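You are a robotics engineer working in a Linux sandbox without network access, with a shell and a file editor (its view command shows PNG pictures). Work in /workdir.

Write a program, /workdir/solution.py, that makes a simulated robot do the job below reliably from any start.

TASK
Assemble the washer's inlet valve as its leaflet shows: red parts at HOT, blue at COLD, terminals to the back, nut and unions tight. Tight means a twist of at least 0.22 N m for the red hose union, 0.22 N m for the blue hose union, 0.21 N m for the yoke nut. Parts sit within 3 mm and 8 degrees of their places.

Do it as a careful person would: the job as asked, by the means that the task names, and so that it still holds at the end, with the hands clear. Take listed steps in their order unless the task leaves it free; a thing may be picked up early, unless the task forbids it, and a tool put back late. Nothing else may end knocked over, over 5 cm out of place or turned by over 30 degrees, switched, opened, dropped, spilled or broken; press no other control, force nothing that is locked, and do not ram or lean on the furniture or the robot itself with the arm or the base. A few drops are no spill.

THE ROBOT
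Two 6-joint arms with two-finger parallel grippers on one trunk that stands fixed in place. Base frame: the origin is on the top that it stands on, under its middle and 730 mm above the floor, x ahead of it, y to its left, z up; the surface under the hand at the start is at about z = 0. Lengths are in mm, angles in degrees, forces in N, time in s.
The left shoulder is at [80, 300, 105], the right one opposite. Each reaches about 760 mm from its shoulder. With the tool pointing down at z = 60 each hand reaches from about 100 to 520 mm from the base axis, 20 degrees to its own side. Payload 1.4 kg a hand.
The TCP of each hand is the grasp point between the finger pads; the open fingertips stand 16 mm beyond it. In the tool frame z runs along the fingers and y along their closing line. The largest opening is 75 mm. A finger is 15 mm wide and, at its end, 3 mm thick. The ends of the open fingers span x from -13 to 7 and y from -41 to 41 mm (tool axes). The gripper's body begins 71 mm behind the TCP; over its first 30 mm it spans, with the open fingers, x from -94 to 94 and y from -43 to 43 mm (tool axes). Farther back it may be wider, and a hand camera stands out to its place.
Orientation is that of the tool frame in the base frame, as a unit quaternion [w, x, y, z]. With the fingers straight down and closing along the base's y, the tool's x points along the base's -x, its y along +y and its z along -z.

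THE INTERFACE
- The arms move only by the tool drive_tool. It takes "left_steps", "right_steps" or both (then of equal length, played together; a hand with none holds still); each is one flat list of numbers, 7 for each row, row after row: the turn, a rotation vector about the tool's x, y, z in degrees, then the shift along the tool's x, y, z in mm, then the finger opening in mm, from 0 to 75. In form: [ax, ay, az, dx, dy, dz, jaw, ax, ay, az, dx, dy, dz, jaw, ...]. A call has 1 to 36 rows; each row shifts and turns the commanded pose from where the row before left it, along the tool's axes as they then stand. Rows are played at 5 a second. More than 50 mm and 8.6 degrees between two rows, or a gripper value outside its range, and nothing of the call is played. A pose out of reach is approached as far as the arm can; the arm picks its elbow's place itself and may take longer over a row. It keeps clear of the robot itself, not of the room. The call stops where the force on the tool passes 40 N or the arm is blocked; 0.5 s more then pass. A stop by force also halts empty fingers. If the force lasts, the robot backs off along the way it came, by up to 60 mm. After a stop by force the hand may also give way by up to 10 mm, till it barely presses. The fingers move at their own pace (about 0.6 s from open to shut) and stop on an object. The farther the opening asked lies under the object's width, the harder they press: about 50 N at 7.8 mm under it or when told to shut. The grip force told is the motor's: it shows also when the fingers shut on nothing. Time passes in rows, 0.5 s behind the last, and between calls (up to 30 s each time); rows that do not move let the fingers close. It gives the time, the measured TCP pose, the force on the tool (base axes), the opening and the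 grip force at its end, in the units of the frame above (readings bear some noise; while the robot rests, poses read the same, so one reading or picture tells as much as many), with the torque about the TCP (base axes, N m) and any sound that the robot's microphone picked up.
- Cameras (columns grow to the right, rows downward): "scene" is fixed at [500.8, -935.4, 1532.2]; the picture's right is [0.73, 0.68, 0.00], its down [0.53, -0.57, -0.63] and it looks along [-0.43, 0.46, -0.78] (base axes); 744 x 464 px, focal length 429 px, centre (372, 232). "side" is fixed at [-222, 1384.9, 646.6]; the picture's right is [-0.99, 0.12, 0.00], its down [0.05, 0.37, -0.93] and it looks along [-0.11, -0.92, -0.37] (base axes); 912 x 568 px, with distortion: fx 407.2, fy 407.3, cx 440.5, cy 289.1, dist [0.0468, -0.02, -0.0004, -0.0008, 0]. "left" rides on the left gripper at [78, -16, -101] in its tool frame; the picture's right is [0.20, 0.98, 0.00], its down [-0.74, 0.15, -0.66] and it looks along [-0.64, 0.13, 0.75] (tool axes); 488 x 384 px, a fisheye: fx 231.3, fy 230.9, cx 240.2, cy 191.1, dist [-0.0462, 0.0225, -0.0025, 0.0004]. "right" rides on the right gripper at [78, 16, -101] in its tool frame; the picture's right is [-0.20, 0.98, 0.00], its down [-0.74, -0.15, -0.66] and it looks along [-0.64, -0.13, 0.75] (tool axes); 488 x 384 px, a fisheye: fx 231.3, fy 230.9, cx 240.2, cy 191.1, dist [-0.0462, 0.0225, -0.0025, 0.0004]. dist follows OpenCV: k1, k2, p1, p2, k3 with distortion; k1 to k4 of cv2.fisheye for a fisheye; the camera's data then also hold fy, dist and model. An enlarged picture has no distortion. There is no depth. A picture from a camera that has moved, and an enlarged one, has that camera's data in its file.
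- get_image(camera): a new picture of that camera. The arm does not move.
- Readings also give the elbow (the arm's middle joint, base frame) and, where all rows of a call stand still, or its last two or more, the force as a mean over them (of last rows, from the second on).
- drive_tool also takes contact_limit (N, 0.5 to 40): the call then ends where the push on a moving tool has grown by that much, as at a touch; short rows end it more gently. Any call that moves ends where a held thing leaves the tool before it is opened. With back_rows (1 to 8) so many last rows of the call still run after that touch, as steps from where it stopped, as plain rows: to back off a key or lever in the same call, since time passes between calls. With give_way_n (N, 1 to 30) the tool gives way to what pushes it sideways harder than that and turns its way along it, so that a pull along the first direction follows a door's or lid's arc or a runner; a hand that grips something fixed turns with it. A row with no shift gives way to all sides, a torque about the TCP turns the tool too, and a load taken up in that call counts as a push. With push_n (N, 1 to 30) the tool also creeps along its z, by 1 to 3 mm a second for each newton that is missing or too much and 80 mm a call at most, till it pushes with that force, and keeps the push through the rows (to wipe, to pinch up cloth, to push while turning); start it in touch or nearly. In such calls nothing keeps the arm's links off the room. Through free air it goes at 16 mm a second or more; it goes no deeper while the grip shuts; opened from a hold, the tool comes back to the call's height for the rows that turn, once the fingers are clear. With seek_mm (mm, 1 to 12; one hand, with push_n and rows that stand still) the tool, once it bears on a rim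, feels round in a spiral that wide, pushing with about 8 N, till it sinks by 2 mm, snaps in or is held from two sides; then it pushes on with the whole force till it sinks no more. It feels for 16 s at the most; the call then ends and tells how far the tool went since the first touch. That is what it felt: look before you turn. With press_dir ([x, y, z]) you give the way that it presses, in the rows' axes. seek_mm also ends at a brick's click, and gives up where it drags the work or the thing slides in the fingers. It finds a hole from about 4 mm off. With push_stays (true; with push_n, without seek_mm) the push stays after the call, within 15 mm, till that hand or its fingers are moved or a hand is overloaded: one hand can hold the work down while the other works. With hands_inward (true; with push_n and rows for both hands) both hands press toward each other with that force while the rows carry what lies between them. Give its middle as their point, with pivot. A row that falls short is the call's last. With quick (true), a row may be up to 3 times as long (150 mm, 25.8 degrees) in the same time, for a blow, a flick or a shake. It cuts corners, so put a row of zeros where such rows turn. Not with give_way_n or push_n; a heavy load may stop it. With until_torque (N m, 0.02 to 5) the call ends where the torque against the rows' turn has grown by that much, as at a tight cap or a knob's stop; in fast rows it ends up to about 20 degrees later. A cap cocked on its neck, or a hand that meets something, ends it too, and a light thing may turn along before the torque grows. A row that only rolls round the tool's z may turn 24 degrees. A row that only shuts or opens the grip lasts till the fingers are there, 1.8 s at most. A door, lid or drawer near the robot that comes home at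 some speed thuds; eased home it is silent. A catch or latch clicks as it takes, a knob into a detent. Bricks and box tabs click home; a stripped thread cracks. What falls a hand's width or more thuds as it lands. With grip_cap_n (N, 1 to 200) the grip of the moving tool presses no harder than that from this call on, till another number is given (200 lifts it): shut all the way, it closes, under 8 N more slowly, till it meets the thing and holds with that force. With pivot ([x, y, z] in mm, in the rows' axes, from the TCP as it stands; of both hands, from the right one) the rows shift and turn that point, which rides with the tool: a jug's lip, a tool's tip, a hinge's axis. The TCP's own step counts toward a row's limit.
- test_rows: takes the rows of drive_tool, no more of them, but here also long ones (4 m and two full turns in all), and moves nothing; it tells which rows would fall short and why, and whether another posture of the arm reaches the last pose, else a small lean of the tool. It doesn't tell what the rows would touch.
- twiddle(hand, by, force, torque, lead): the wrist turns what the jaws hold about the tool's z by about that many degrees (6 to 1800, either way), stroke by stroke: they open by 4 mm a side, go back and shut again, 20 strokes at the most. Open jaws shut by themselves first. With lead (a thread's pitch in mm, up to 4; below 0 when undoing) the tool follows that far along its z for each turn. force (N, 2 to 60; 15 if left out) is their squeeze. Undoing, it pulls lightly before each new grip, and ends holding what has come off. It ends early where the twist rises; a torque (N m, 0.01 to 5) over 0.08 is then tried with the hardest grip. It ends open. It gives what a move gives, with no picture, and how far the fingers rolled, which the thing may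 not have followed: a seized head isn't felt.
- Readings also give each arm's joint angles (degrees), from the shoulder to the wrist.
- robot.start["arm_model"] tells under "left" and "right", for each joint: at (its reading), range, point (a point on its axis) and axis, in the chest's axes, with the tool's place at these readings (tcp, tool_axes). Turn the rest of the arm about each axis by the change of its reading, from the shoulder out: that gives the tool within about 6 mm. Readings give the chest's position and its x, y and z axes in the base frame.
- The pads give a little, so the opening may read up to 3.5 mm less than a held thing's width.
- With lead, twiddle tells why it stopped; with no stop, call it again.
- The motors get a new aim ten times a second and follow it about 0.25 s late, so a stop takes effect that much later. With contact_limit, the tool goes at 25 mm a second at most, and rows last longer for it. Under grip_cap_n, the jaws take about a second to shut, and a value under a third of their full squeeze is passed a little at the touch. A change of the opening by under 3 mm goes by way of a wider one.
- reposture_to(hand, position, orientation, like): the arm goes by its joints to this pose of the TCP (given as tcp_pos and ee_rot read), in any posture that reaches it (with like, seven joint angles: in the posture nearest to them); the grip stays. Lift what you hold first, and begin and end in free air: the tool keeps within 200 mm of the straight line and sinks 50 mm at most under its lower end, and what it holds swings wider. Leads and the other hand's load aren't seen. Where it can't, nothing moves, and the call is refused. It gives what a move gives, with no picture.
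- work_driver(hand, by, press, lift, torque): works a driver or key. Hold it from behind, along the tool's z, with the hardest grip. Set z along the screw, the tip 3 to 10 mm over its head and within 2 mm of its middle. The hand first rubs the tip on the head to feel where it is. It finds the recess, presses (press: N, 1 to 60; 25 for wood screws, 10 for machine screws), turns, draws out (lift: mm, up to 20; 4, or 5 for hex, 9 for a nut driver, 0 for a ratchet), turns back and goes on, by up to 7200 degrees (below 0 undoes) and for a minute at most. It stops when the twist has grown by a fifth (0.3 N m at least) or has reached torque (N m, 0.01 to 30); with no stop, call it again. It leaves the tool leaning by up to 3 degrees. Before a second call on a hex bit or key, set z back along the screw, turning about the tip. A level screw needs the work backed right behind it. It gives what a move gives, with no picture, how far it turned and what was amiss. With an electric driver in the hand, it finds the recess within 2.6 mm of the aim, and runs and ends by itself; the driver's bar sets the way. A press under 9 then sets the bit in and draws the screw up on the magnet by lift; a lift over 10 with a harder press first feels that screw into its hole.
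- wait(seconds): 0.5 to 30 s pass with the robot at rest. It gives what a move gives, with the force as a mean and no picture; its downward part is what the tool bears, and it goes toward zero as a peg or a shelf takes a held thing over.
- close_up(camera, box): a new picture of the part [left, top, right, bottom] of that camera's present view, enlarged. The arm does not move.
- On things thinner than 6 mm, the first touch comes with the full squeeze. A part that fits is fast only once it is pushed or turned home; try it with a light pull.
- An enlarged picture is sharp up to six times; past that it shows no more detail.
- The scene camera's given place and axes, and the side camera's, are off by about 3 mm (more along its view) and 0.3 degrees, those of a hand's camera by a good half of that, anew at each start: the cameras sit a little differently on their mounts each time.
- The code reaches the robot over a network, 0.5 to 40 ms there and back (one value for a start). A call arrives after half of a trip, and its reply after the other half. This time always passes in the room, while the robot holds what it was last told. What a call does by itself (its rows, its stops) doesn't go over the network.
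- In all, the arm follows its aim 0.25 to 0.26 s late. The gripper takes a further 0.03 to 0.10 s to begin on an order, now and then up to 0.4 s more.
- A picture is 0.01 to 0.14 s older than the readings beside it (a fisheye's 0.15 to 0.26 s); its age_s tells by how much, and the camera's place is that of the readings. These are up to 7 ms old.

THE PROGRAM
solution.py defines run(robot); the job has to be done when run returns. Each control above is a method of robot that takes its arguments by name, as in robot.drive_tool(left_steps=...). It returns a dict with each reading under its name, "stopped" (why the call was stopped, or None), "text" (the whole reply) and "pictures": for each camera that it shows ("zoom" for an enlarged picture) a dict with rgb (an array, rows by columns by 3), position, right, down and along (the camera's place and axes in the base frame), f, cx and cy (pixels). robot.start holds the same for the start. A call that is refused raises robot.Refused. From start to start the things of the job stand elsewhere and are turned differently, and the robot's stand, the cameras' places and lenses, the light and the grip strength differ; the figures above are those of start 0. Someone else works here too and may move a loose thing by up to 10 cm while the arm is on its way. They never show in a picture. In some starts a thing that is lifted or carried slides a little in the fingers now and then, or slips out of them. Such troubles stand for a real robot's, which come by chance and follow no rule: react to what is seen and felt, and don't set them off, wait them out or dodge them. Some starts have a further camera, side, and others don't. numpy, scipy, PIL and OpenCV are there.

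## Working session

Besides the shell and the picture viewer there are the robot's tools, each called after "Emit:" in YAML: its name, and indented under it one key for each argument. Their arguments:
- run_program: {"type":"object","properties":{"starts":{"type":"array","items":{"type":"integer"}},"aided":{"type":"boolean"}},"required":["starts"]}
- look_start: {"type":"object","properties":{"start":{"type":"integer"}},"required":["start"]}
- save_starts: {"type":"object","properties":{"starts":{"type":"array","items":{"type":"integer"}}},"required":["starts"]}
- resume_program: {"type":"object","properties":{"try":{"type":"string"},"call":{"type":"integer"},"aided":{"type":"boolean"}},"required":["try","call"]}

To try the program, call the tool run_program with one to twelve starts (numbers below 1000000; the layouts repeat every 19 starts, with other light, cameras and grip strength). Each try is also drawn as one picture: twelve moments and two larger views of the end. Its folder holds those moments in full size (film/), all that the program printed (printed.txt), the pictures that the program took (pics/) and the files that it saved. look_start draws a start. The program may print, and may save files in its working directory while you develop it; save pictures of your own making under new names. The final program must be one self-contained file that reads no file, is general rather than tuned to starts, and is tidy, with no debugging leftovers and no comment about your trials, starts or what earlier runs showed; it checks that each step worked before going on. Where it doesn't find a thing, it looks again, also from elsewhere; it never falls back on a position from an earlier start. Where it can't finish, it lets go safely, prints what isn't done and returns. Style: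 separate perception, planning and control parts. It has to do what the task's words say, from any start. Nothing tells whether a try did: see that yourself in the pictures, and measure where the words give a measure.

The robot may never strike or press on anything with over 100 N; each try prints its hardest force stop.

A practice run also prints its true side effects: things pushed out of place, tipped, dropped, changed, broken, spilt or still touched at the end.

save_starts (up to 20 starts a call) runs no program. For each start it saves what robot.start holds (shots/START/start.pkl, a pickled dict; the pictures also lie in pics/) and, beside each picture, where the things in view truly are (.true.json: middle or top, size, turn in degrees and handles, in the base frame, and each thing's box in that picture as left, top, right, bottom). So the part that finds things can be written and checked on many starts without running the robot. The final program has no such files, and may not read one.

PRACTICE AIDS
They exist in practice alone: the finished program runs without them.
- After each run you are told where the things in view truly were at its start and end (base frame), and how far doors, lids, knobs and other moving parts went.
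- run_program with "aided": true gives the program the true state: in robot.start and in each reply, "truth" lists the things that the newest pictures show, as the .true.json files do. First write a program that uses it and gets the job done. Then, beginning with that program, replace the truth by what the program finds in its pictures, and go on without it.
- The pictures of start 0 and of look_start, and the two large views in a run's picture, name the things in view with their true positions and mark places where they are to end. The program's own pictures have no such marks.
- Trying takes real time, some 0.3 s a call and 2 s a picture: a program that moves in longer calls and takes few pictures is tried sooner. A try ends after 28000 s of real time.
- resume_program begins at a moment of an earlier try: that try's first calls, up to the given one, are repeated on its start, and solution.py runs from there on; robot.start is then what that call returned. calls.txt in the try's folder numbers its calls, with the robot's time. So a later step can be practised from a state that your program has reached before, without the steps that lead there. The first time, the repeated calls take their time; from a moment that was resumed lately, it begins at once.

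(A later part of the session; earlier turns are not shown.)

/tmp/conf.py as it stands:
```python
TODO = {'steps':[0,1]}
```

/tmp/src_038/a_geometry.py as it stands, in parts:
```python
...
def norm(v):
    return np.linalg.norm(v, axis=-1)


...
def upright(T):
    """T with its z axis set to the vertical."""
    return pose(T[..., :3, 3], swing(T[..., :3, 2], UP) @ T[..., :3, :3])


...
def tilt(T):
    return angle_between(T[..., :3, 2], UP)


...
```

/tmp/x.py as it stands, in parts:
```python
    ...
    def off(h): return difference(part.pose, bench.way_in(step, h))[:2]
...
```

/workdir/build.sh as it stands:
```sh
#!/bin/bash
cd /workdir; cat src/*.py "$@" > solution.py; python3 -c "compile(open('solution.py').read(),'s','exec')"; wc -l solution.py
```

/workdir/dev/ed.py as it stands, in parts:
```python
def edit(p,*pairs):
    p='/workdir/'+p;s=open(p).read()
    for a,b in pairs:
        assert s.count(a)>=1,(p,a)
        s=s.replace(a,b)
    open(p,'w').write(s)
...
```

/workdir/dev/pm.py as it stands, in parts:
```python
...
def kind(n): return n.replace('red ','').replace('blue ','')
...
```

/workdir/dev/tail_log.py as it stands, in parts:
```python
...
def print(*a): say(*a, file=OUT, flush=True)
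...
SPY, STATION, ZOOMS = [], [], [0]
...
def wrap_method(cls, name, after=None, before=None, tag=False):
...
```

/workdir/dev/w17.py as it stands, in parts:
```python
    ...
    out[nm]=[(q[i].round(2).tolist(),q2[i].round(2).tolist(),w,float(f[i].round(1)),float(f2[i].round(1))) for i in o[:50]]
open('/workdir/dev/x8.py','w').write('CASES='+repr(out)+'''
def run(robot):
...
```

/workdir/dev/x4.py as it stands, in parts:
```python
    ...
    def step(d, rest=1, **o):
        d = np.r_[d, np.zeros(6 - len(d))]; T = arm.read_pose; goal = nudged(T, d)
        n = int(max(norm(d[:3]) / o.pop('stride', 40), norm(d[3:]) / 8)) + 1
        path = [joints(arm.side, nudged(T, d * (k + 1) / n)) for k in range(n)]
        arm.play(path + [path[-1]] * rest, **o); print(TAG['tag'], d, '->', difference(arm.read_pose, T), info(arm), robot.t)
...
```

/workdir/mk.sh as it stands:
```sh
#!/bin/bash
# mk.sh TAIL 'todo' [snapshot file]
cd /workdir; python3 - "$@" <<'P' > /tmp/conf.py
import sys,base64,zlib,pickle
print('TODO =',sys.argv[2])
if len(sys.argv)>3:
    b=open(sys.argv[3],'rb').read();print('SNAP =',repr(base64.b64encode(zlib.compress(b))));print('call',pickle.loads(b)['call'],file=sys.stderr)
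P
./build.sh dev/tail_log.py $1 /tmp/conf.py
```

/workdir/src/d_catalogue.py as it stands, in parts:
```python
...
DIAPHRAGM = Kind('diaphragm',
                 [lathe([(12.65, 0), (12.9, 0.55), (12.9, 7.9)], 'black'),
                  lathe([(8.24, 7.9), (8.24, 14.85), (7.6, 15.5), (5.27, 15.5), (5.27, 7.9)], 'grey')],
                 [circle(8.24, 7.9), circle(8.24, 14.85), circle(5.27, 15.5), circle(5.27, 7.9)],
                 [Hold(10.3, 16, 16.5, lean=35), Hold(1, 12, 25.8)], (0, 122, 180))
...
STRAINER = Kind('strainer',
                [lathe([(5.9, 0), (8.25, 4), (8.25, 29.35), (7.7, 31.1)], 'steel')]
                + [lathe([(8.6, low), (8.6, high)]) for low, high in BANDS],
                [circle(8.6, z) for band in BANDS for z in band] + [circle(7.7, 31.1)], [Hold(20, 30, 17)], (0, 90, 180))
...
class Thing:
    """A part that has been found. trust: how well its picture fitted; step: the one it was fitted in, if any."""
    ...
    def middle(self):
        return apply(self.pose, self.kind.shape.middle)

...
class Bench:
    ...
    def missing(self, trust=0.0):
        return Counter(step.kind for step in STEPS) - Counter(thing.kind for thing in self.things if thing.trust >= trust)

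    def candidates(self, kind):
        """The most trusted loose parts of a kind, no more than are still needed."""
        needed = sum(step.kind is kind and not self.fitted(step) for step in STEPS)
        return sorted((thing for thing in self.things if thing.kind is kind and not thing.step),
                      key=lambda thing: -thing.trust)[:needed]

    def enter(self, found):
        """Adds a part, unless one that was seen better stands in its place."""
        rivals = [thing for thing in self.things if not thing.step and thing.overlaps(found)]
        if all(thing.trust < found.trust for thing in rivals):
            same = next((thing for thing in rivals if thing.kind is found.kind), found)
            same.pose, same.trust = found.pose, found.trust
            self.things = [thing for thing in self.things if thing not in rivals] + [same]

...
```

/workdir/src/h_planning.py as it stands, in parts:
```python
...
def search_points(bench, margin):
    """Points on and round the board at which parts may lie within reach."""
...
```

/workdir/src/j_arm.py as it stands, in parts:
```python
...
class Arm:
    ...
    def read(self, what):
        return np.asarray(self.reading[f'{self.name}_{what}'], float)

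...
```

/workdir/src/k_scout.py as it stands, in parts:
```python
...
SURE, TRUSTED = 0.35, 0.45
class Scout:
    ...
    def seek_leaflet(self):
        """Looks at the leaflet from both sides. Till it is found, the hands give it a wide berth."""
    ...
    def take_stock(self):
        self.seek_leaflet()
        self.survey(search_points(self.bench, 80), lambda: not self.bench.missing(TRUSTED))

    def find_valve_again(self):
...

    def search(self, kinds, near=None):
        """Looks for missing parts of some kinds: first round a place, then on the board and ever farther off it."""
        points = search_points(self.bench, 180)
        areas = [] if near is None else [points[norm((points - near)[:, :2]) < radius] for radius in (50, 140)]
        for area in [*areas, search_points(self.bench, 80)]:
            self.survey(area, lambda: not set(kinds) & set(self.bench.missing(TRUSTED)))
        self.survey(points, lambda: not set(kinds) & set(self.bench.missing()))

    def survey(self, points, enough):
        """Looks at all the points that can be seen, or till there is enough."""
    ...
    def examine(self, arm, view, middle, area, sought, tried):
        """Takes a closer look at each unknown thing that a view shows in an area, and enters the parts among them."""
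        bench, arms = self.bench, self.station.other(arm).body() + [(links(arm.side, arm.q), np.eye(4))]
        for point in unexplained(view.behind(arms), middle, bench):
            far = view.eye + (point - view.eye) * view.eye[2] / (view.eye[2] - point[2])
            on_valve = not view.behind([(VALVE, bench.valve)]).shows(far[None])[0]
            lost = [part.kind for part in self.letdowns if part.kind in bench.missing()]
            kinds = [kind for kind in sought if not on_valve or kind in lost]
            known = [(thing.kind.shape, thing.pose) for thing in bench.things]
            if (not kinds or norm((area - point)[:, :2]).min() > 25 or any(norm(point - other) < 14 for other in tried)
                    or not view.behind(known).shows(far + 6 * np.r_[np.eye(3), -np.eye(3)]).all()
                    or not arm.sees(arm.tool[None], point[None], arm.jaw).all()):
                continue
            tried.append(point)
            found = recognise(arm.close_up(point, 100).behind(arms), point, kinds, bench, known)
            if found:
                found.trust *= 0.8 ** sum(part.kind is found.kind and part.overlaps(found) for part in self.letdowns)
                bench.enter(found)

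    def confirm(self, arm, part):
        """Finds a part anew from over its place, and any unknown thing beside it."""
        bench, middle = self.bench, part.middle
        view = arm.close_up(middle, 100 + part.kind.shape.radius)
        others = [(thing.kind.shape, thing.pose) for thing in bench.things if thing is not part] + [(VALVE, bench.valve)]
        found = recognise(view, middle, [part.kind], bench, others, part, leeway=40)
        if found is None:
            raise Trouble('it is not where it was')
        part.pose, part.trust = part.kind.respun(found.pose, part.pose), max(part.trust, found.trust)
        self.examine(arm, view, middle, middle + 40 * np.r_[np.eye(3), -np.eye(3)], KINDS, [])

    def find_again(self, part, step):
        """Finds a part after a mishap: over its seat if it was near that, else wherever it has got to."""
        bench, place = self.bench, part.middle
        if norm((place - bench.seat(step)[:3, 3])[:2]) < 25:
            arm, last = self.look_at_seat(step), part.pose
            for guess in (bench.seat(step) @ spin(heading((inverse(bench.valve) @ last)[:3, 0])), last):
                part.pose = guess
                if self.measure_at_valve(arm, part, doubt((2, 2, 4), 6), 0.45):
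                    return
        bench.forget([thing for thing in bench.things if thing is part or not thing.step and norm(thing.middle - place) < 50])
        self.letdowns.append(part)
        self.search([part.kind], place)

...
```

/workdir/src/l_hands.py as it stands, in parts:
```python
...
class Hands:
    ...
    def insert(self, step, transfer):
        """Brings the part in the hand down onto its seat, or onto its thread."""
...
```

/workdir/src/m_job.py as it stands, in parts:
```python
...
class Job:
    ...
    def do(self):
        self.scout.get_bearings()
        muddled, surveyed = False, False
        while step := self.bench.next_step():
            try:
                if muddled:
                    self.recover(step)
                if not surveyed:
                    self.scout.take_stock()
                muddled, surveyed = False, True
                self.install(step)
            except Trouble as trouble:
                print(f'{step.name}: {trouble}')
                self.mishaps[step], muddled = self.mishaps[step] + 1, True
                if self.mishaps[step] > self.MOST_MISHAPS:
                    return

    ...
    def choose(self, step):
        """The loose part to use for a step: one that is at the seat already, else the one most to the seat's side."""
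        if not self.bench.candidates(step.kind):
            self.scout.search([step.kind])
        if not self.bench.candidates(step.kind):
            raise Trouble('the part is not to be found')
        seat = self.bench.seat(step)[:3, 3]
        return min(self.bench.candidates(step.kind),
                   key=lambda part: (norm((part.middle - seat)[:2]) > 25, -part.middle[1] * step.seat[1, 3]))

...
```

View /tmp/m.png

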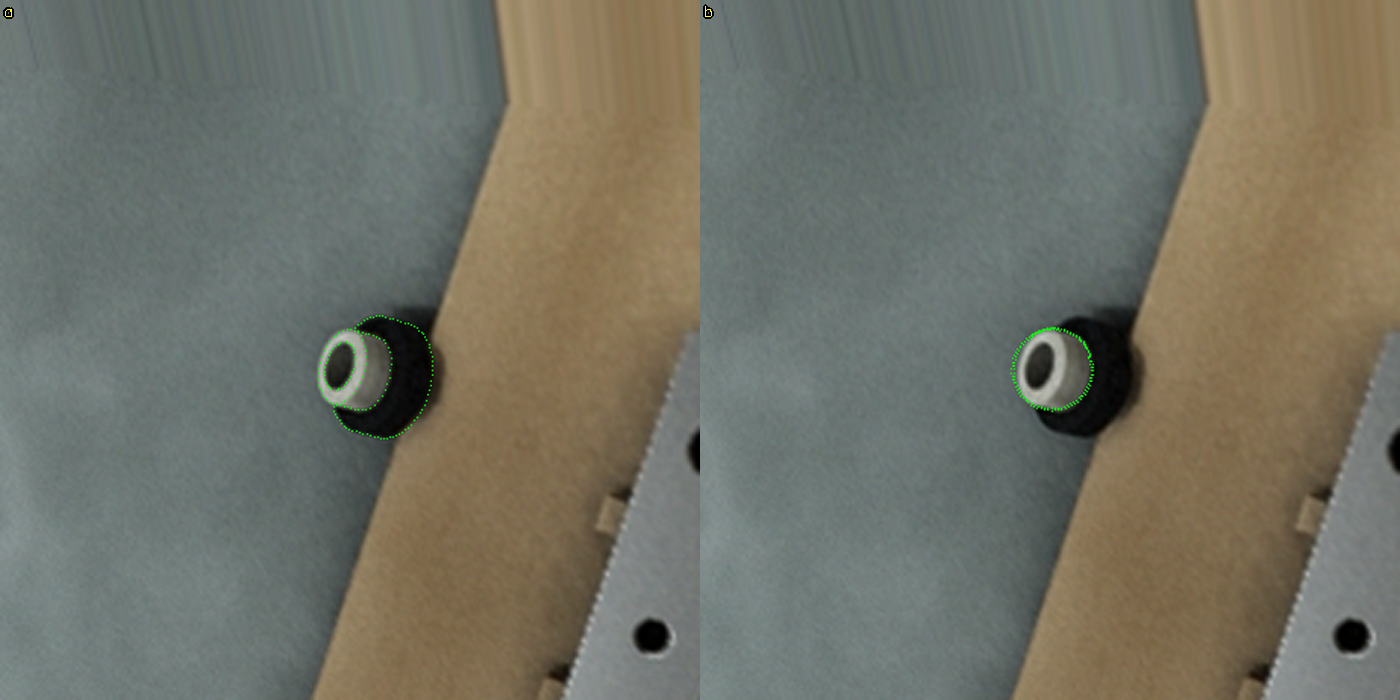

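```bash
cd /workdir; cat > /tmp/e.py <<'E'
import sys; sys.path.insert(0,'/workdir/dev')
from ed import edit
edit('/workdir/src/d_catalogue.py',
('''    def enter(self, found):
''','''    def believed(self, trust):
        """The fitted parts, and those candidates that were seen well enough."""
        return [thing for thing in self.things if thing.step or thing.trust >= trust and thing in self.candidates(thing.kind)]

    def distrust_loose_parts(self, factor):
        for thing in self.things:
            if not thing.step:
                thing.trust *= factor

    def enter(self, found):
'''))
edit('/workdir/src/k_scout.py',
('''        self.seek_leaflet()
        self.survey(search_points(self.bench, 80), lambda: not self.bench.missing(TRUSTED))
''','''        self.survey(search_points(self.bench, 80), lambda: not self.bench.missing(TRUSTED))
'''),
('''    def search(self, kinds, near=None):
        """Looks for missing parts of some kinds: first round a place, then on the board and ever farther off it."""
        points = search_points(self.bench, 180)
        areas = [] if near is None else [points[norm((points - near)[:, :2]) < radius] for radius in (50, 140)]
        for area in [*areas, search_points(self.bench, 80)]:
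            self.survey(area, lambda: not set(kinds) & set(self.bench.missing(TRUSTED)))
        self.survey(points, lambda: not set(kinds) & set(self.bench.missing()))
''','''    def search(self, kind, near=None):
        """Looks for the missing parts of a kind: round a place, on the board, among the other parts, and farther off."""
        bench, points = self.bench, search_points(self.bench, 180)
        areas = [] if near is None else [points[norm((points - near)[:, :2]) < radius] for radius in (50, 140)]
        for area in [*areas, search_points(bench, 80)]:
            self.survey(area, lambda: kind not in bench.missing(TRUSTED))
        if kind in bench.missing(TRUSTED):
            # It may have been taken for a part of another kind.
            bench.distrust_loose_parts(TRUSTED)
            self.take_stock()
        self.survey(points, lambda: kind not in bench.missing())
'''),
('''for thing in bench.things]
            if (not kinds''','''for thing in bench.believed(TRUSTED)]
            if (not kinds'''),
('max(part.trust, found.trust)','max(part.trust, found.trust, TRUSTED)'),
('self.search([part.kind], place)','self.search(part.kind, place)'),
('each unknown thing that a view shows in an area','each unknown or doubtful thing that a view shows in an area'))
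edit('/workdir/src/m_job.py',
('''                    self.scout.take_stock()
''','''                    self.scout.seek_leaflet()
                    self.scout.take_stock()
'''),
('self.scout.search([step.kind])','self.scout.search(step.kind)'))
E
python3 /tmp/e.py; grep -n "search(\|take_stock\|\.trust" src/*.py; cat src/l_hands.py
```

```text
src/d_catalogue.py:166:        self.kind, self.pose, self.trust, self.step = kind, T, trust, None
src/d_catalogue.py:228:        return Counter(step.kind for step in STEPS) - Counter(thing.kind for thing in self.things if thing.trust >= trust)
src/d_catalogue.py:234:                      key=lambda thing: -thing.trust)[:needed]
src/d_catalogue.py:239:        if all(thing.trust < found.trust for thing in rivals):
src/d_catalogue.py:241:            same.pose, same.trust = found.pose, found.trust
src/f_finding.py:172:        if best and best.trust > CONVINCING:
src/k_scout.py:67:    def take_stock(self):
src/k_scout.py:78:    def search(self, kinds, near=None):
src/k_scout.py:140:                found.trust *= 0.8 ** sum(part.kind is found.kind and part.overlaps(found) for part in self.letdowns)
src/k_scout.py:151:        part.pose, part.trust = part.kind.respun(found.pose, part.pose), max(part.trust, found.trust)
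src/k_scout.py:165:        self.search([part.kind], place)
src/m_job.py:28:                    self.scout.take_stock()
src/m_job.py:58:        part.step, part.trust, self.part = step, 1.0, None
src/m_job.py:93:            self.scout.search([step.kind])
# =============================================================================
# Control: picking, fitting and screwing
# =============================================================================

TIGHTNESS = 2.0


class Hands:
    """The moves that touch parts. Each raises Trouble unless it is seen or felt to have worked."""

    def __init__(self, station, scout):
        self.station, self.scout = station, scout

    @property
    def bench(self):
        return self.station.bench

    def pick(self, part, transfer, lift):
        """Takes up a part that the hand hovers over."""
        arm, hold, grip = transfer[:3]
        if norm(difference(backed_off(part.pose @ grip, 7), arm.tool)[3:]) > 10:
            self.station.go(arm, hover(arm, part.pose @ grip, self.station.relief(arm)))
            self.scout.confirm(arm, part)
        arm.let_go(roomy_opening(arm, part.pose @ grip, hold.width, Relief(self.bench.shapes(without=part))))
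        arm.line(backed_off(part.pose @ grip, 30))
        for _ in range(3):
            arm.line(backed_off(part.pose @ grip, 7), stride=12, rest=3)
            expected = part.middle
            if not self.scout.measure(arm, part, doubt((2.5, 2.5, 1.5), (0.5, 0.5, 3) if tilt(part.pose) < 3 else 2.5)):
                raise Trouble('it is not where it was')
            if norm(part.middle - expected) < 3:
                break
        arm.line(part.pose @ grip, contact_limit=12)
        if norm(difference(part.pose @ grip, arm.tool)[:3]) > 10:
            raise Trouble('something is in the way of the fingers')
        arm.settle(part.pose @ grip, 0.8, contact_limit=12)
        arm.squeeze(hold.squeeze)
        if not (hold.width - 5 if hold.exact else 6) < arm.opening < hold.width + 3.5:
            raise Trouble('the grip failed')
        slid = difference(inverse(arm.tool) @ part.pose, inverse(grip)) * [1, 0, 1, 0, 1, 0] + [0, hold.draw, 0, 0, 0, 0]
        arm.take(part, nudged(inverse(grip), slid))
        arm.rise(lift)
        if hold.exact:
            self.check_load(arm)

    @staticmethod
    def play_in_hand(arm):
        """How a part may have shifted between the finger pads."""
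        return doubt((1.5, 0.3, 1.5), (1, 5, 1), arm.tool)

    def check_load(self, arm):
        if not self.scout.measure(arm, arm.load, self.play_in_hand(arm)):
            raise Trouble('it is not in the hand as it should be')
        arm.load_pose = inverse(arm.tool) @ arm.load.pose

    def set_down(self, arm, tool):
        """Puts the part in the hand on the board, with the tool at about this pose."""
        self.station.go(arm, raised(tool, 8))
        arm.line(raised(tool, -6), stride=3, contact_limit=7)
        arm.press(3)
        if tilt(arm.load.pose) < arm.load.kind.tipping:
            arm.load.pose = upright(arm.load.pose)
        arm.let_go(arm.opening + 12)
        arm.rise(40)

    def free(self, arm):
        """Empties a hand without harm, and takes it up."""
        if arm.load:
            arm.rise(np.clip(160 - arm.tool[2, 3], 0, 45))
            tool = plan_set_down(arm, self.bench, self.station.relief(arm))
            if tool is None:
                raise Trouble('there is no place to put it down')
            self.station.park(self.station.other(arm))
            self.set_down(arm, tool)
        elif arm.tool[2, 3] < 140:
            arm.let_go(max(arm.jaw, arm.opening + 10))
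            arm.rise(40)

    def bring(self, step, transfer):
        self.station.go(transfer.arm, raised(transfer.goal @ inverse(transfer.arm.load_pose), step.entry + 10))

    def aim(self, arm, step, height):
        """The tool pose that has the part in the hand on its way in at some height, turned no more than it has to be."""
        place, period = self.bench.way_in(step, height), step.kind.period
        spun = heading((inverse(place) @ upright(arm.load.pose))[:3, 0])
        return place @ spin(spun if period < 90 else spun - wrap(spun, period)) @ inverse(arm.load_pose)

    def gauge(self, arm, step):
        """Looks at the part in the hand, and tells its height over its seat."""
        if not self.scout.measure_at_valve(arm, arm.load, self.play_in_hand(arm) + doubt(1, 1)):
            raise Trouble('it is not in the hand as it should be')
        return self.bench.height_over_seat(arm.load, step)

    def lower(self, step, transfer, ledge):
        """Lines the part in the hand up over a ledge on its way in, and lowers it till it bears on something."""
        arm = transfer.arm
        for gap in (6, 4, 2.2, 0.8):
            goal = self.aim(arm, step, ledge + gap)
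            arm.line(goal)
            if gap < 6 and norm(difference(arm.tool, goal)[:2]) < 0.4:
                break
        arm.line(self.aim(arm, step, step.drop or step.thread - 3), stride=4, contact_limit=min(15, 4 * transfer.hold.squeeze))
        if not step.drop:
            arm.press(6)

    def feel_in(self, arm, step):
        """Sweeps a part that is caught on a rim to and fro across its place, along a star, till it sinks home."""
        twist = min(9, 250 / step.kind.shape.radius)
        for bearing in heading(arm_base(arm.side) - arm.load.middle) + 144 * np.arange(9):
            height = self.bench.height_over_seat(arm.load, step)
            sunk = height < step.home + 0.5
            target = shifted(self.aim(arm, step, height), (0 if sunk else 3) * np.array([cos(bearing), sin(bearing), 0]))
            arm.wriggle(difference(target, arm.tool) * [1, 1, 0, 1, 1, 1], twist, 2)
            if sunk:
                return

    def insert(self, step, transfer):
        """Brings the part in the hand down onto its seat, or onto its thread."""
        arm, ledge = transfer.arm, step.entry
        for _ in range(4):
            self.gauge(arm, step)
            self.lower(step, transfer, ledge)
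            height = self.gauge(arm, step)
            if height >= step.home and not step.drop:
                self.feel_in(arm, step)
                height = self.gauge(arm, step)
            if height < step.home:
                return
            ledge = min(height, step.entry)
            arm.settle(self.aim(arm, step, ledge + 7), 1.5)
        raise Trouble('it does not go in')

    def withdraw(self, step, transfer):
        arm, top = transfer.arm, self.bench.seat(step)[2, 3] + step.kind.height
        arm.let_go(transfer.hold.width + JAW_PLAY + 3)
        arm.rise(max(top - apply(arm.tool, fingers(arm.jaw).vertices)[:, 2].min(), 0) + 15)

    def turn_back(self, coil, transfer):
        """Turns a coil that stands between the open fingers to its proper heading."""
        arm = transfer.arm
        arm.settle(coil.pose @ transfer.grip, 1.0, contact_limit=12)
        arm.squeeze(transfer.hold.squeeze)
        if abs(arm.opening - transfer.hold.width) > 3.5:
            raise Trouble(f'the grip on the {coil.kind.name} failed')
        arm.swivel(transfer.goal, difference(transfer.goal, coil.pose)[5], sweep=3, rest=2)
        coil.pose = transfer.goal

    def screw(self, part, step, transfer):
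        """Turns a part down its thread, stroke by stroke, until it is tight."""
        arm, stroke, bench = transfer.arm, transfer.stroke, self.bench
        start = spin(heading((inverse(bench.seat(step)) @ transfer.goal)[:3, 0]))
        height = bench.height_over_seat(part, step)
        for number in range(int((step.thread + 5) / step.pitch * 360 / stroke)):
            if arm.load is None:
                part.pose = raised(bench.seat(step) @ start, height)
                if number % 3 == 1 and self.scout.measure_at_valve(arm, part, doubt((0.5, 0.5, 1.5), (1, 1, 6))):
                    height = bench.height_over_seat(part, step)
                arm.settle(raised(bench.seat(step) @ start, height) @ transfer.grip, 1.0, contact_limit=12)
                arm.squeeze(transfer.hold.squeeze)
                arm.take(part, inverse(transfer.grip))
            if self.turn_down(arm, step, stroke, height < 1 + step.pitch * stroke / 360):
                return
            height -= step.pitch * stroke / 360
            arm.let_go(transfer.hold.width + STROKE_PLAY)
            back = difference(bench.seat(step) @ start @ transfer.grip, arm.tool)[5] % 360
            arm.swivel(bench.seat(step), back if back < 270 else back - 360, lift=6, until_torque=0.3)
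        raise Trouble('it does not get tight')

    def turn_down(self, arm, step, stroke, gently):
        """One clockwise stroke. Tells whether it made the part tight."""
        seat, start = self.bench.seat(step), arm.tool

        def left():
            return stroke - (20 - difference(arm.tool, start)[5]) % 360 + 20

        for _ in range(8):
            if left() > 4:
                arm.swivel(seat, -left(), sweep=4 if gently else 8, rest=0, until_torque=0.2, **arm.pushing(4))
            for _ in range(12 if left() > 4 else 0):
                arm.swivel(seat, -2.5, rest=2, **arm.pushing(8))
                if arm.twist_about(seat) > step.twist * TIGHTNESS:
                    return True
                if arm.twist_about(seat) < 0.13 or left() < 4:
                    break
        return FalseTraceback (most recent call last):
  File "/tmp/e.py", line 3, in <module>
    edit('/workdir/src/d_catalogue.py',
    ~~~~^^^^^^^^^^^^^^^^^^^^^^^^^^^^^^^
    ('''    def enter(self, found):
    ^^^^^^^^^^^^^^^^^^^^^^^^^^^^^^^
    ...<9 lines>...
        def enter(self, found):
        ^^^^^^^^^^^^^^^^^^^^^^^
    '''))
    ^^^^^
  File "/workdir/dev/ed.py", line 2, in edit
    p='/workdir/'+p;s=open(p).read()
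                      ~~~~^^^
FileNotFoundError: [Errno 2] No such file or directory: '/workdir//workdir/src/d_catalogue.py'
```

```bash
cd /workdir; python3 - <<'E'
s=open('/tmp/e.py').read().replace("'/workdir/src/","'src/")
s=s.replace('''        if kind in bench.missing(TRUSTED):
            # It may have been taken for a part of another kind.
            bench.distrust_loose_parts(TRUSTED)
            self.take_stock()
        self.survey(points, lambda: kind not in bench.missing())
''','''        self.survey(points, lambda: kind not in bench.missing())
        if kind in bench.missing(TRUSTED):
            # It may have been taken for a part of another kind.
            bench.distrust_loose_parts(TRUSTED)
            self.take_stock()
''').replace("round a place, on the board, among the other parts, and farther off.","round a place, on the board, farther off, and among the other parts.")
open('/tmp/e.py','w').write(s)
E
python3 /tmp/e.py; cat > dev/x12.py <<'E'


wrap_method(Scout, 'survey', lambda s, *a: print('   things', [(t.kind.name, t.middle.round().astype(int).tolist(), round(tilt(t.pose)), round(float(t.trust), 2)) for t in s.bench.things]))
_rec2, FAKED = recognise, []
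def recognise(view, point, kinds, bench, known, hints=None, leeway=10):
    f = _rec2(view, point, kinds, bench, known, hints, leeway)
    if f and f.kind is DIAPHRAGM and f.trust > 0.5 and not FAKED:
        trust = [0.4, 0.57, 0.95][int(abs(SPY[0].start['left_tcp_pos'][0]) * 10) % 3]
        FAKED.append(1); print('   FAKE strainer', trust, f.middle)
        return Thing(STRAINER, upright(f.pose), trust)
    return f
E
cat dev/x6.py dev/x12.py > dev/x13.py; ./mk.sh dev/x13.py "{'steps':[0,1,10,11]}"
```

```text
2438 solution.py
```

Emit:
run_program:
  starts: [395,15,34,6,10,18]
  aided: true

```text
start 395: the program ran to its end; ended at 428 s after 286 calls; force stops 0; side effects: none; picture: runs/047_start395/film.png
truly, at the start (base frame, mm): diaphragm middle [204.0, 126.0, 14.0], turned -97.0 degrees; plunger middle [460.0, 434.0, 26.0], turned 77.0 degrees; plunger guide middle [591.0, 304.0, 13.0], turned -81.0 degrees; red coil middle [406.0, -179.0, 29.0], turned 161.0 degrees; strainer middle [176.0, 324.0, 8.0], turned -90.0 degrees; hose washer middle [289.0, 210.0, 22.0], turned -90.0 degrees; diaphragm middle [352.0, -265.0, 20.0], turned -79.0 degrees; plunger middle [349.0, -162.0, 26.0], turned -98.0 degrees; plunger guide middle [241.0, -110.0, 35.0], turned -25.0 degrees; blue coil middle [480.0, 181.0, 29.0], turned 17.0 degrees; strainer middle [306.0, -205.0, 28.0], turned 101.0 degrees; hose washer middle [289.0, -170.0, 22.0], turned -90.0 degrees; coil yoke middle [279.0, 95.0, 22.0], turned -90.0 degrees; red hose union middle [225.0, -253.0, 35.0], turned 45.0 degrees; blue hose union middle [195.0, 262.0, 28.0], turned -163.0 degrees; yoke nut middle [300.0, -17.0, 21.0], turned -81.0 degrees
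truly, at the end (base frame, mm): diaphragm middle [449.0, 59.0, 48.0], turned -20.0 degrees; plunger middle [460.0, 434.0, 26.0], turned 77.0 degrees; plunger guide middle [591.0, 304.0, 13.0], turned -81.0 degrees; red coil middle [406.0, -179.0, 29.0], turned 161.0 degrees; strainer middle [389.0, 65.0, 64.0], turned -109.0 degrees; hose washer middle [289.0, 210.0, 22.0], turned -90.0 degrees; diaphragm middle [449.0, -21.0, 48.0], turned -6.0 degrees; plunger middle [349.0, -162.0, 26.0], turned -98.0 degrees; plunger guide middle [241.0, -110.0, 35.0], turned -25.0 degrees; blue coil middle [480.0, 181.0, 29.0], turned 17.0 degrees; strainer middle [390.0, -25.0, 64.0], turned 130.0 degrees; hose washer middle [289.0, -170.0, 22.0], turned -90.0 degrees; coil yoke middle [279.0, 95.0, 22.0], turned -90.0 degrees; red hose union middle [225.0, -253.0, 35.0], turned 45.0 degrees; blue hose union middle [195.0, 262.0, 28.0], turned -163.0 degrees; yoke nut middle [300.0, -17.0, 21.0], turned -81.0 degrees

start 15: the program ran to its end; ended at 450 s after 298 calls; force stops 0; side effects: none; picture: runs/047_start15/film.png
truly, at the start (base frame, mm): diaphragm middle [204.0, 126.0, 14.0], turned -97.0 degrees; plunger middle [460.0, 434.0, 26.0], turned 77.0 degrees; plunger guide middle [591.0, 304.0, 13.0], turned -81.0 degrees; red coil middle [406.0, -179.0, 29.0], turned 161.0 degrees; strainer middle [176.0, 324.0, 8.0], turned -90.0 degrees; hose washer middle [289.0, 210.0, 22.0], turned -90.0 degrees; diaphragm middle [352.0, -265.0, 20.0], turned -79.0 degrees; plunger middle [349.0, -162.0, 26.0], turned -98.0 degrees; plunger guide middle [241.0, -110.0, 35.0], turned -25.0 degrees; blue coil middle [480.0, 181.0, 29.0], turned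 17.0 degrees; strainer middle [306.0, -205.0, 28.0], turned 101.0 degrees; hose washer middle [289.0, -170.0, 22.0], turned -90.0 degrees; coil yoke middle [279.0, 95.0, 22.0], turned -90.0 degrees; red hose union middle [225.0, -253.0, 35.0], turned 45.0 degrees; blue hose union middle [195.0, 262.0, 28.0], turned -163.0 degrees; yoke nut middle [300.0, -17.0, 21.0], turned -81.0 degrees
truly, at the end (base frame, mm): diaphragm middle [449.0, 59.0, 48.0], turned -35.0 degrees; plunger middle [460.0, 434.0, 26.0], turned 77.0 degrees; plunger guide middle [591.0, 304.0, 13.0], turned -81.0 degrees; red coil middle [406.0, -179.0, 29.0], turned 161.0 degrees; strainer middle [389.0, 65.0, 64.0], turned 132.0 degrees; hose washer middle [289.0, 210.0, 22.0], turned -90.0 degrees; diaphragm middle [449.0, -20.0, 48.0], turned -62.0 degrees; plunger middle [349.0, -162.0, 26.0], turned -98.0 degrees; plunger guide middle [241.0, -110.0, 35.0], turned -25.0 degrees; blue coil middle [480.0, 181.0, 29.0], turned 17.0 degrees; strainer middle [389.0, -25.0, 64.0], turned 122.0 degrees; hose washer middle [289.0, -170.0, 22.0], turned -90.0 degrees; coil yoke middle [279.0, 95.0, 22.0], turned -90.0 degrees; red hose union middle [225.0, -253.0, 35.0], turned 45.0 degrees; blue hose union middle [195.0, 262.0, 28.0], turned -163.0 degrees; yoke nut middle [300.0, -17.0, 21.0], turned -81.0 degrees

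start 34: the program ran to its end; ended at 714 s after 542 calls; force stops 0; side effects: none; picture: runs/047_start34/film.png
truly, at the start (base frame, mm): diaphragm middle [204.0, 126.0, 14.0], turned -97.0 degrees; plunger middle [460.0, 434.0, 26.0], turned 77.0 degrees; plunger guide middle [591.0, 304.0, 13.0], turned -81.0 degrees; red coil middle [406.0, -179.0, 29.0], turned 161.0 degrees; strainer middle [176.0, 324.0, 8.0], turned -90.0 degrees; hose washer middle [289.0, 210.0, 22.0], turned -90.0 degrees; diaphragm middle [352.0, -265.0, 20.0], turned -79.0 degrees; plunger middle [349.0, -162.0, 26.0], turned -98.0 degrees; plunger guide middle [241.0, -110.0, 35.0], turned -25.0 degrees; blue coil middle [480.0, 181.0, 29.0], turned 17.0 degrees; strainer middle [306.0, -205.0, 28.0], turned 101.0 degrees; hose washer middle [289.0, -170.0, 22.0], turned -90.0 degrees; coil yoke middle [279.0, 95.0, 22.0], turned -90.0 degrees; red hose union middle [225.0, -253.0, 35.0], turned 45.0 degrees; blue hose union middle [195.0, 262.0, 28.0], turned -163.0 degrees; yoke nut middle [300.0, -17.0, 21.0], turned -81.0 degrees
truly, at the end (base frame, mm): diaphragm middle [450.0, -19.0, 48.0], turned 144.0 degrees; plunger middle [460.0, 434.0, 26.0], turned 78.0 degrees; plunger guide middle [591.0, 304.0, 13.0], turned -81.0 degrees; red coil middle [406.0, -179.0, 29.0], turned 161.0 degrees; strainer middle [389.0, 65.0, 64.0], turned 106.0 degrees; hose washer middle [289.0, 210.0, 22.0], turned -90.0 degrees; diaphragm middle [450.0, 60.0, 48.0], turned -50.0 degrees; plunger middle [349.0, -162.0, 26.0], turned -98.0 degrees; plunger guide middle [241.0, -110.0, 35.0], turned -25.0 degrees; blue coil middle [480.0, 181.0, 29.0], turned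 17.0 degrees; strainer middle [389.0, -25.0, 64.0], turned 132.0 degrees; hose washer middle [289.0, -170.0, 22.0], turned -90.0 degrees; coil yoke middle [279.0, 95.0, 22.0], turned -90.0 degrees; red hose union middle [225.0, -253.0, 35.0], turned 46.0 degrees; blue hose union middle [195.0, 262.0, 28.0], turned -163.0 degrees; yoke nut middle [300.0, -17.0, 21.0], turned -81.0 degrees

start 6: the program ran to its end; ended at 883 s after 733 calls; force stops 0; side effects: none; picture: runs/047_start6/film.png
truly, at the start (base frame, mm): diaphragm middle [205.0, 246.0, 14.0], turned 64.0 degrees; plunger middle [441.0, 331.0, 26.0], turned 127.0 degrees; plunger guide middle [451.0, 261.0, 35.0], turned -179.0 degrees; red coil middle [247.0, -336.0, 29.0], turned 169.0 degrees; strainer middle [350.0, 174.0, 28.0], turned 21.0 degrees; hose washer middle [289.0, 110.0, 22.0], turned -90.0 degrees; diaphragm middle [377.0, -310.0, 20.0], turned -88.0 degrees; plunger middle [236.0, -214.0, 26.0], turned -145.0 degrees; plunger guide middle [577.0, -337.0, 23.0], turned 26.0 degrees; blue coil middle [559.0, 250.0, 26.0], turned 63.0 degrees; strainer middle [218.0, -143.0, 28.0], turned 98.0 degrees; hose washer middle [289.0, -270.0, 22.0], turned -90.0 degrees; coil yoke middle [279.0, -5.0, 22.0], turned -90.0 degrees; red hose union middle [351.0, -399.0, 35.0], turned 172.0 degrees; blue hose union middle [192.0, 128.0, 23.0], turned -130.0 degrees; yoke nut middle [277.0, -185.0, 21.0], turned 91.0 degrees
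truly, at the end (base frame, mm): diaphragm middle [449.0, -39.0, 48.0], turned -81.0 degrees; plunger middle [441.0, 331.0, 26.0], turned 127.0 degrees; plunger guide middle [451.0, 261.0, 35.0], turned -179.0 degrees; red coil middle [247.0, -336.0, 29.0], turned 168.0 degrees; strainer middle [389.0, -34.0, 64.0], turned 1.0 degrees; hose washer middle [289.0, 110.0, 22.0], turned -91.0 degrees; diaphragm middle [449.0, -120.0, 48.0], turned -64.0 degrees; plunger guide middle [577.0, -337.0, 23.0], turned 26.0 degrees; blue coil middle [559.0, 250.0, 26.0], turned 63.0 degrees; strainer middle [389.0, -124.0, 64.0], turned 97.0 degrees; hose washer middle [289.0, -270.0, 22.0], turned -90.0 degrees; coil yoke middle [279.0, -5.0, 22.0], turned -90.0 degrees; red hose union middle [351.0, -399.0, 35.0], turned 172.0 degrees; blue hose union middle [192.0, 128.0, 23.0], turned -130.0 degrees; yoke nut middle [277.0, -185.0, 21.0], turned 91.0 degrees; dryer ball middle [282.0, -711.0, 26.0], turned -176.0 degrees

start 10: the program ran to its end; ended at 638 s after 469 calls; force stops 0; side effects: none; picture: runs/047_start10/film.png
truly, at the start (base frame, mm): diaphragm middle [517.0, 352.0, 11.0], turned -39.0 degrees; plunger middle [286.0, 262.0, 26.0], turned -26.0 degrees; plunger guide middle [140.0, 154.0, 23.0], turned -137.0 degrees; red coil middle [266.0, -349.0, 29.0], turned -90.0 degrees; strainer middle [236.0, 278.0, 28.0], turned 158.0 degrees; diaphragm middle [282.0, -187.0, 20.0], turned 159.0 degrees; plunger middle [463.0, -198.0, 26.0], turned 134.0 degrees; plunger guide middle [208.0, -278.0, 35.0], turned 23.0 degrees; blue coil middle [406.0, 300.0, 29.0], turned -63.0 degrees; strainer middle [476.0, -164.0, 28.0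], turned -52.0 degrees; hose washer middle [239.0, -220.0, 22.0], turned -90.0 degrees; coil yoke middle [229.0, 45.0, 22.0], turned -90.0 degrees; red hose union middle [329.0, -385.0, 35.0], turned -176.0 degrees; blue hose union middle [412.0, 198.0, 35.0], turned 36.0 degrees; yoke nut middle [209.0, -160.0, 21.0], turned 106.0 degrees; valve body middle [372.0, -30.0, 60.0], turned -90.0 degrees
truly, at the end (base frame, mm): diaphragm middle [400.0, 10.0, 48.0], turned 164.0 degrees; plunger middle [286.0, 262.0, 26.0], turned -26.0 degrees; plunger guide middle [140.0, 154.0, 23.0], turned -137.0 degrees; red coil middle [267.0, -349.0, 29.0], turned -90.0 degrees; strainer middle [339.0, 15.0, 64.0], turned 171.0 degrees; diaphragm middle [400.0, -70.0, 48.0], turned 156.0 degrees; plunger middle [463.0, -198.0, 26.0], turned 134.0 degrees; plunger guide middle [208.0, -278.0, 35.0], turned 23.0 degrees; blue coil middle [406.0, 300.0, 29.0], turned -63.0 degrees; strainer middle [339.0, -75.0, 64.0], turned 4.0 degrees; hose washer middle [239.0, -220.0, 22.0], turned -90.0 degrees; coil yoke middle [231.0, 46.0, 22.0], turned -89.0 degrees; red hose union middle [329.0, -385.0, 35.0], turned -176.0 degrees; blue hose union middle [412.0, 198.0, 35.0], turned 36.0 degrees; yoke nut middle [209.0, -160.0, 21.0], turned 106.0 degrees; dryer ball middle [232.0, -661.0, 26.0], turned -176.0 degrees

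start 18: the program ran to its end; ended at 857 s after 678 calls; force stops 0; side effects: none; picture: runs/047_start18/film.png
truly, at the start (base frame, mm): diaphragm middle [235.0, 75.0, 20.0], turned 153.0 degrees; plunger middle [432.0, 262.0, 26.0], turned -62.0 degrees; plunger guide middle [406.0, 326.0, 35.0], turned -60.0 degrees; red coil middle [495.0, -400.0, 29.0], turned -72.0 degrees; strainer middle [519.0, 112.0, 28.0], turned -102.0 degrees; hose washer middle [289.0, 110.0, 22.0], turned -90.0 degrees; diaphragm middle [202.0, -357.0, 14.0], turned 78.0 degrees; plunger middle [490.0, -247.0, 26.0], turned 126.0 degrees; plunger guide middle [422.0, -363.0, 35.0], turned 105.0 degrees; blue coil middle [327.0, 299.0, 29.0], turned 175.0 degrees; strainer middle [312.0, -465.0, 28.0], turned -178.0 degrees; hose washer middle [289.0, -270.0, 22.0], turned -90.0 degrees; coil yoke middle [279.0, -5.0, 22.0], turned -90.0 degrees; red hose union middle [392.0, -435.0, 35.0], turned 80.0 degrees; blue hose union middle [335.0, 177.0, 35.0], turned 59.0 degrees; yoke nut middle [285.0, -181.0, 21.0], turned 93.0 degrees
truly, at the end (base frame, mm): diaphragm middle [449.0, -39.0, 48.0], turned 165.0 degrees; plunger middle [432.0, 262.0, 26.0], turned -62.0 degrees; plunger guide middle [406.0, 326.0, 35.0], turned -60.0 degrees; red coil middle [495.0, -400.0, 29.0], turned -72.0 degrees; strainer middle [519.0, 112.0, 28.0], turned -102.0 degrees; hose washer middle [289.0, 110.0, 22.0], turned -90.0 degrees; diaphragm middle [132.0, -330.0, 8.0], turned 94.0 degrees; plunger middle [490.0, -247.0, 26.0], turned 126.0 degrees; plunger guide middle [422.0, -363.0, 35.0], turned 105.0 degrees; blue coil middle [327.0, 299.0, 29.0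], turned 175.0 degrees; strainer middle [312.0, -465.0, 28.0], turned -178.0 degrees; hose washer middle [289.0, -270.0, 22.0], turned -90.0 degrees; coil yoke middle [279.0, -5.0, 22.0], turned -90.0 degrees; red hose union middle [392.0, -435.0, 35.0], turned 80.0 degrees; blue hose union middle [335.0, 177.0, 35.0], turned 59.0 degrees; yoke nut middle [285.0, -181.0, 21.0], turned 93.0 degrees
```

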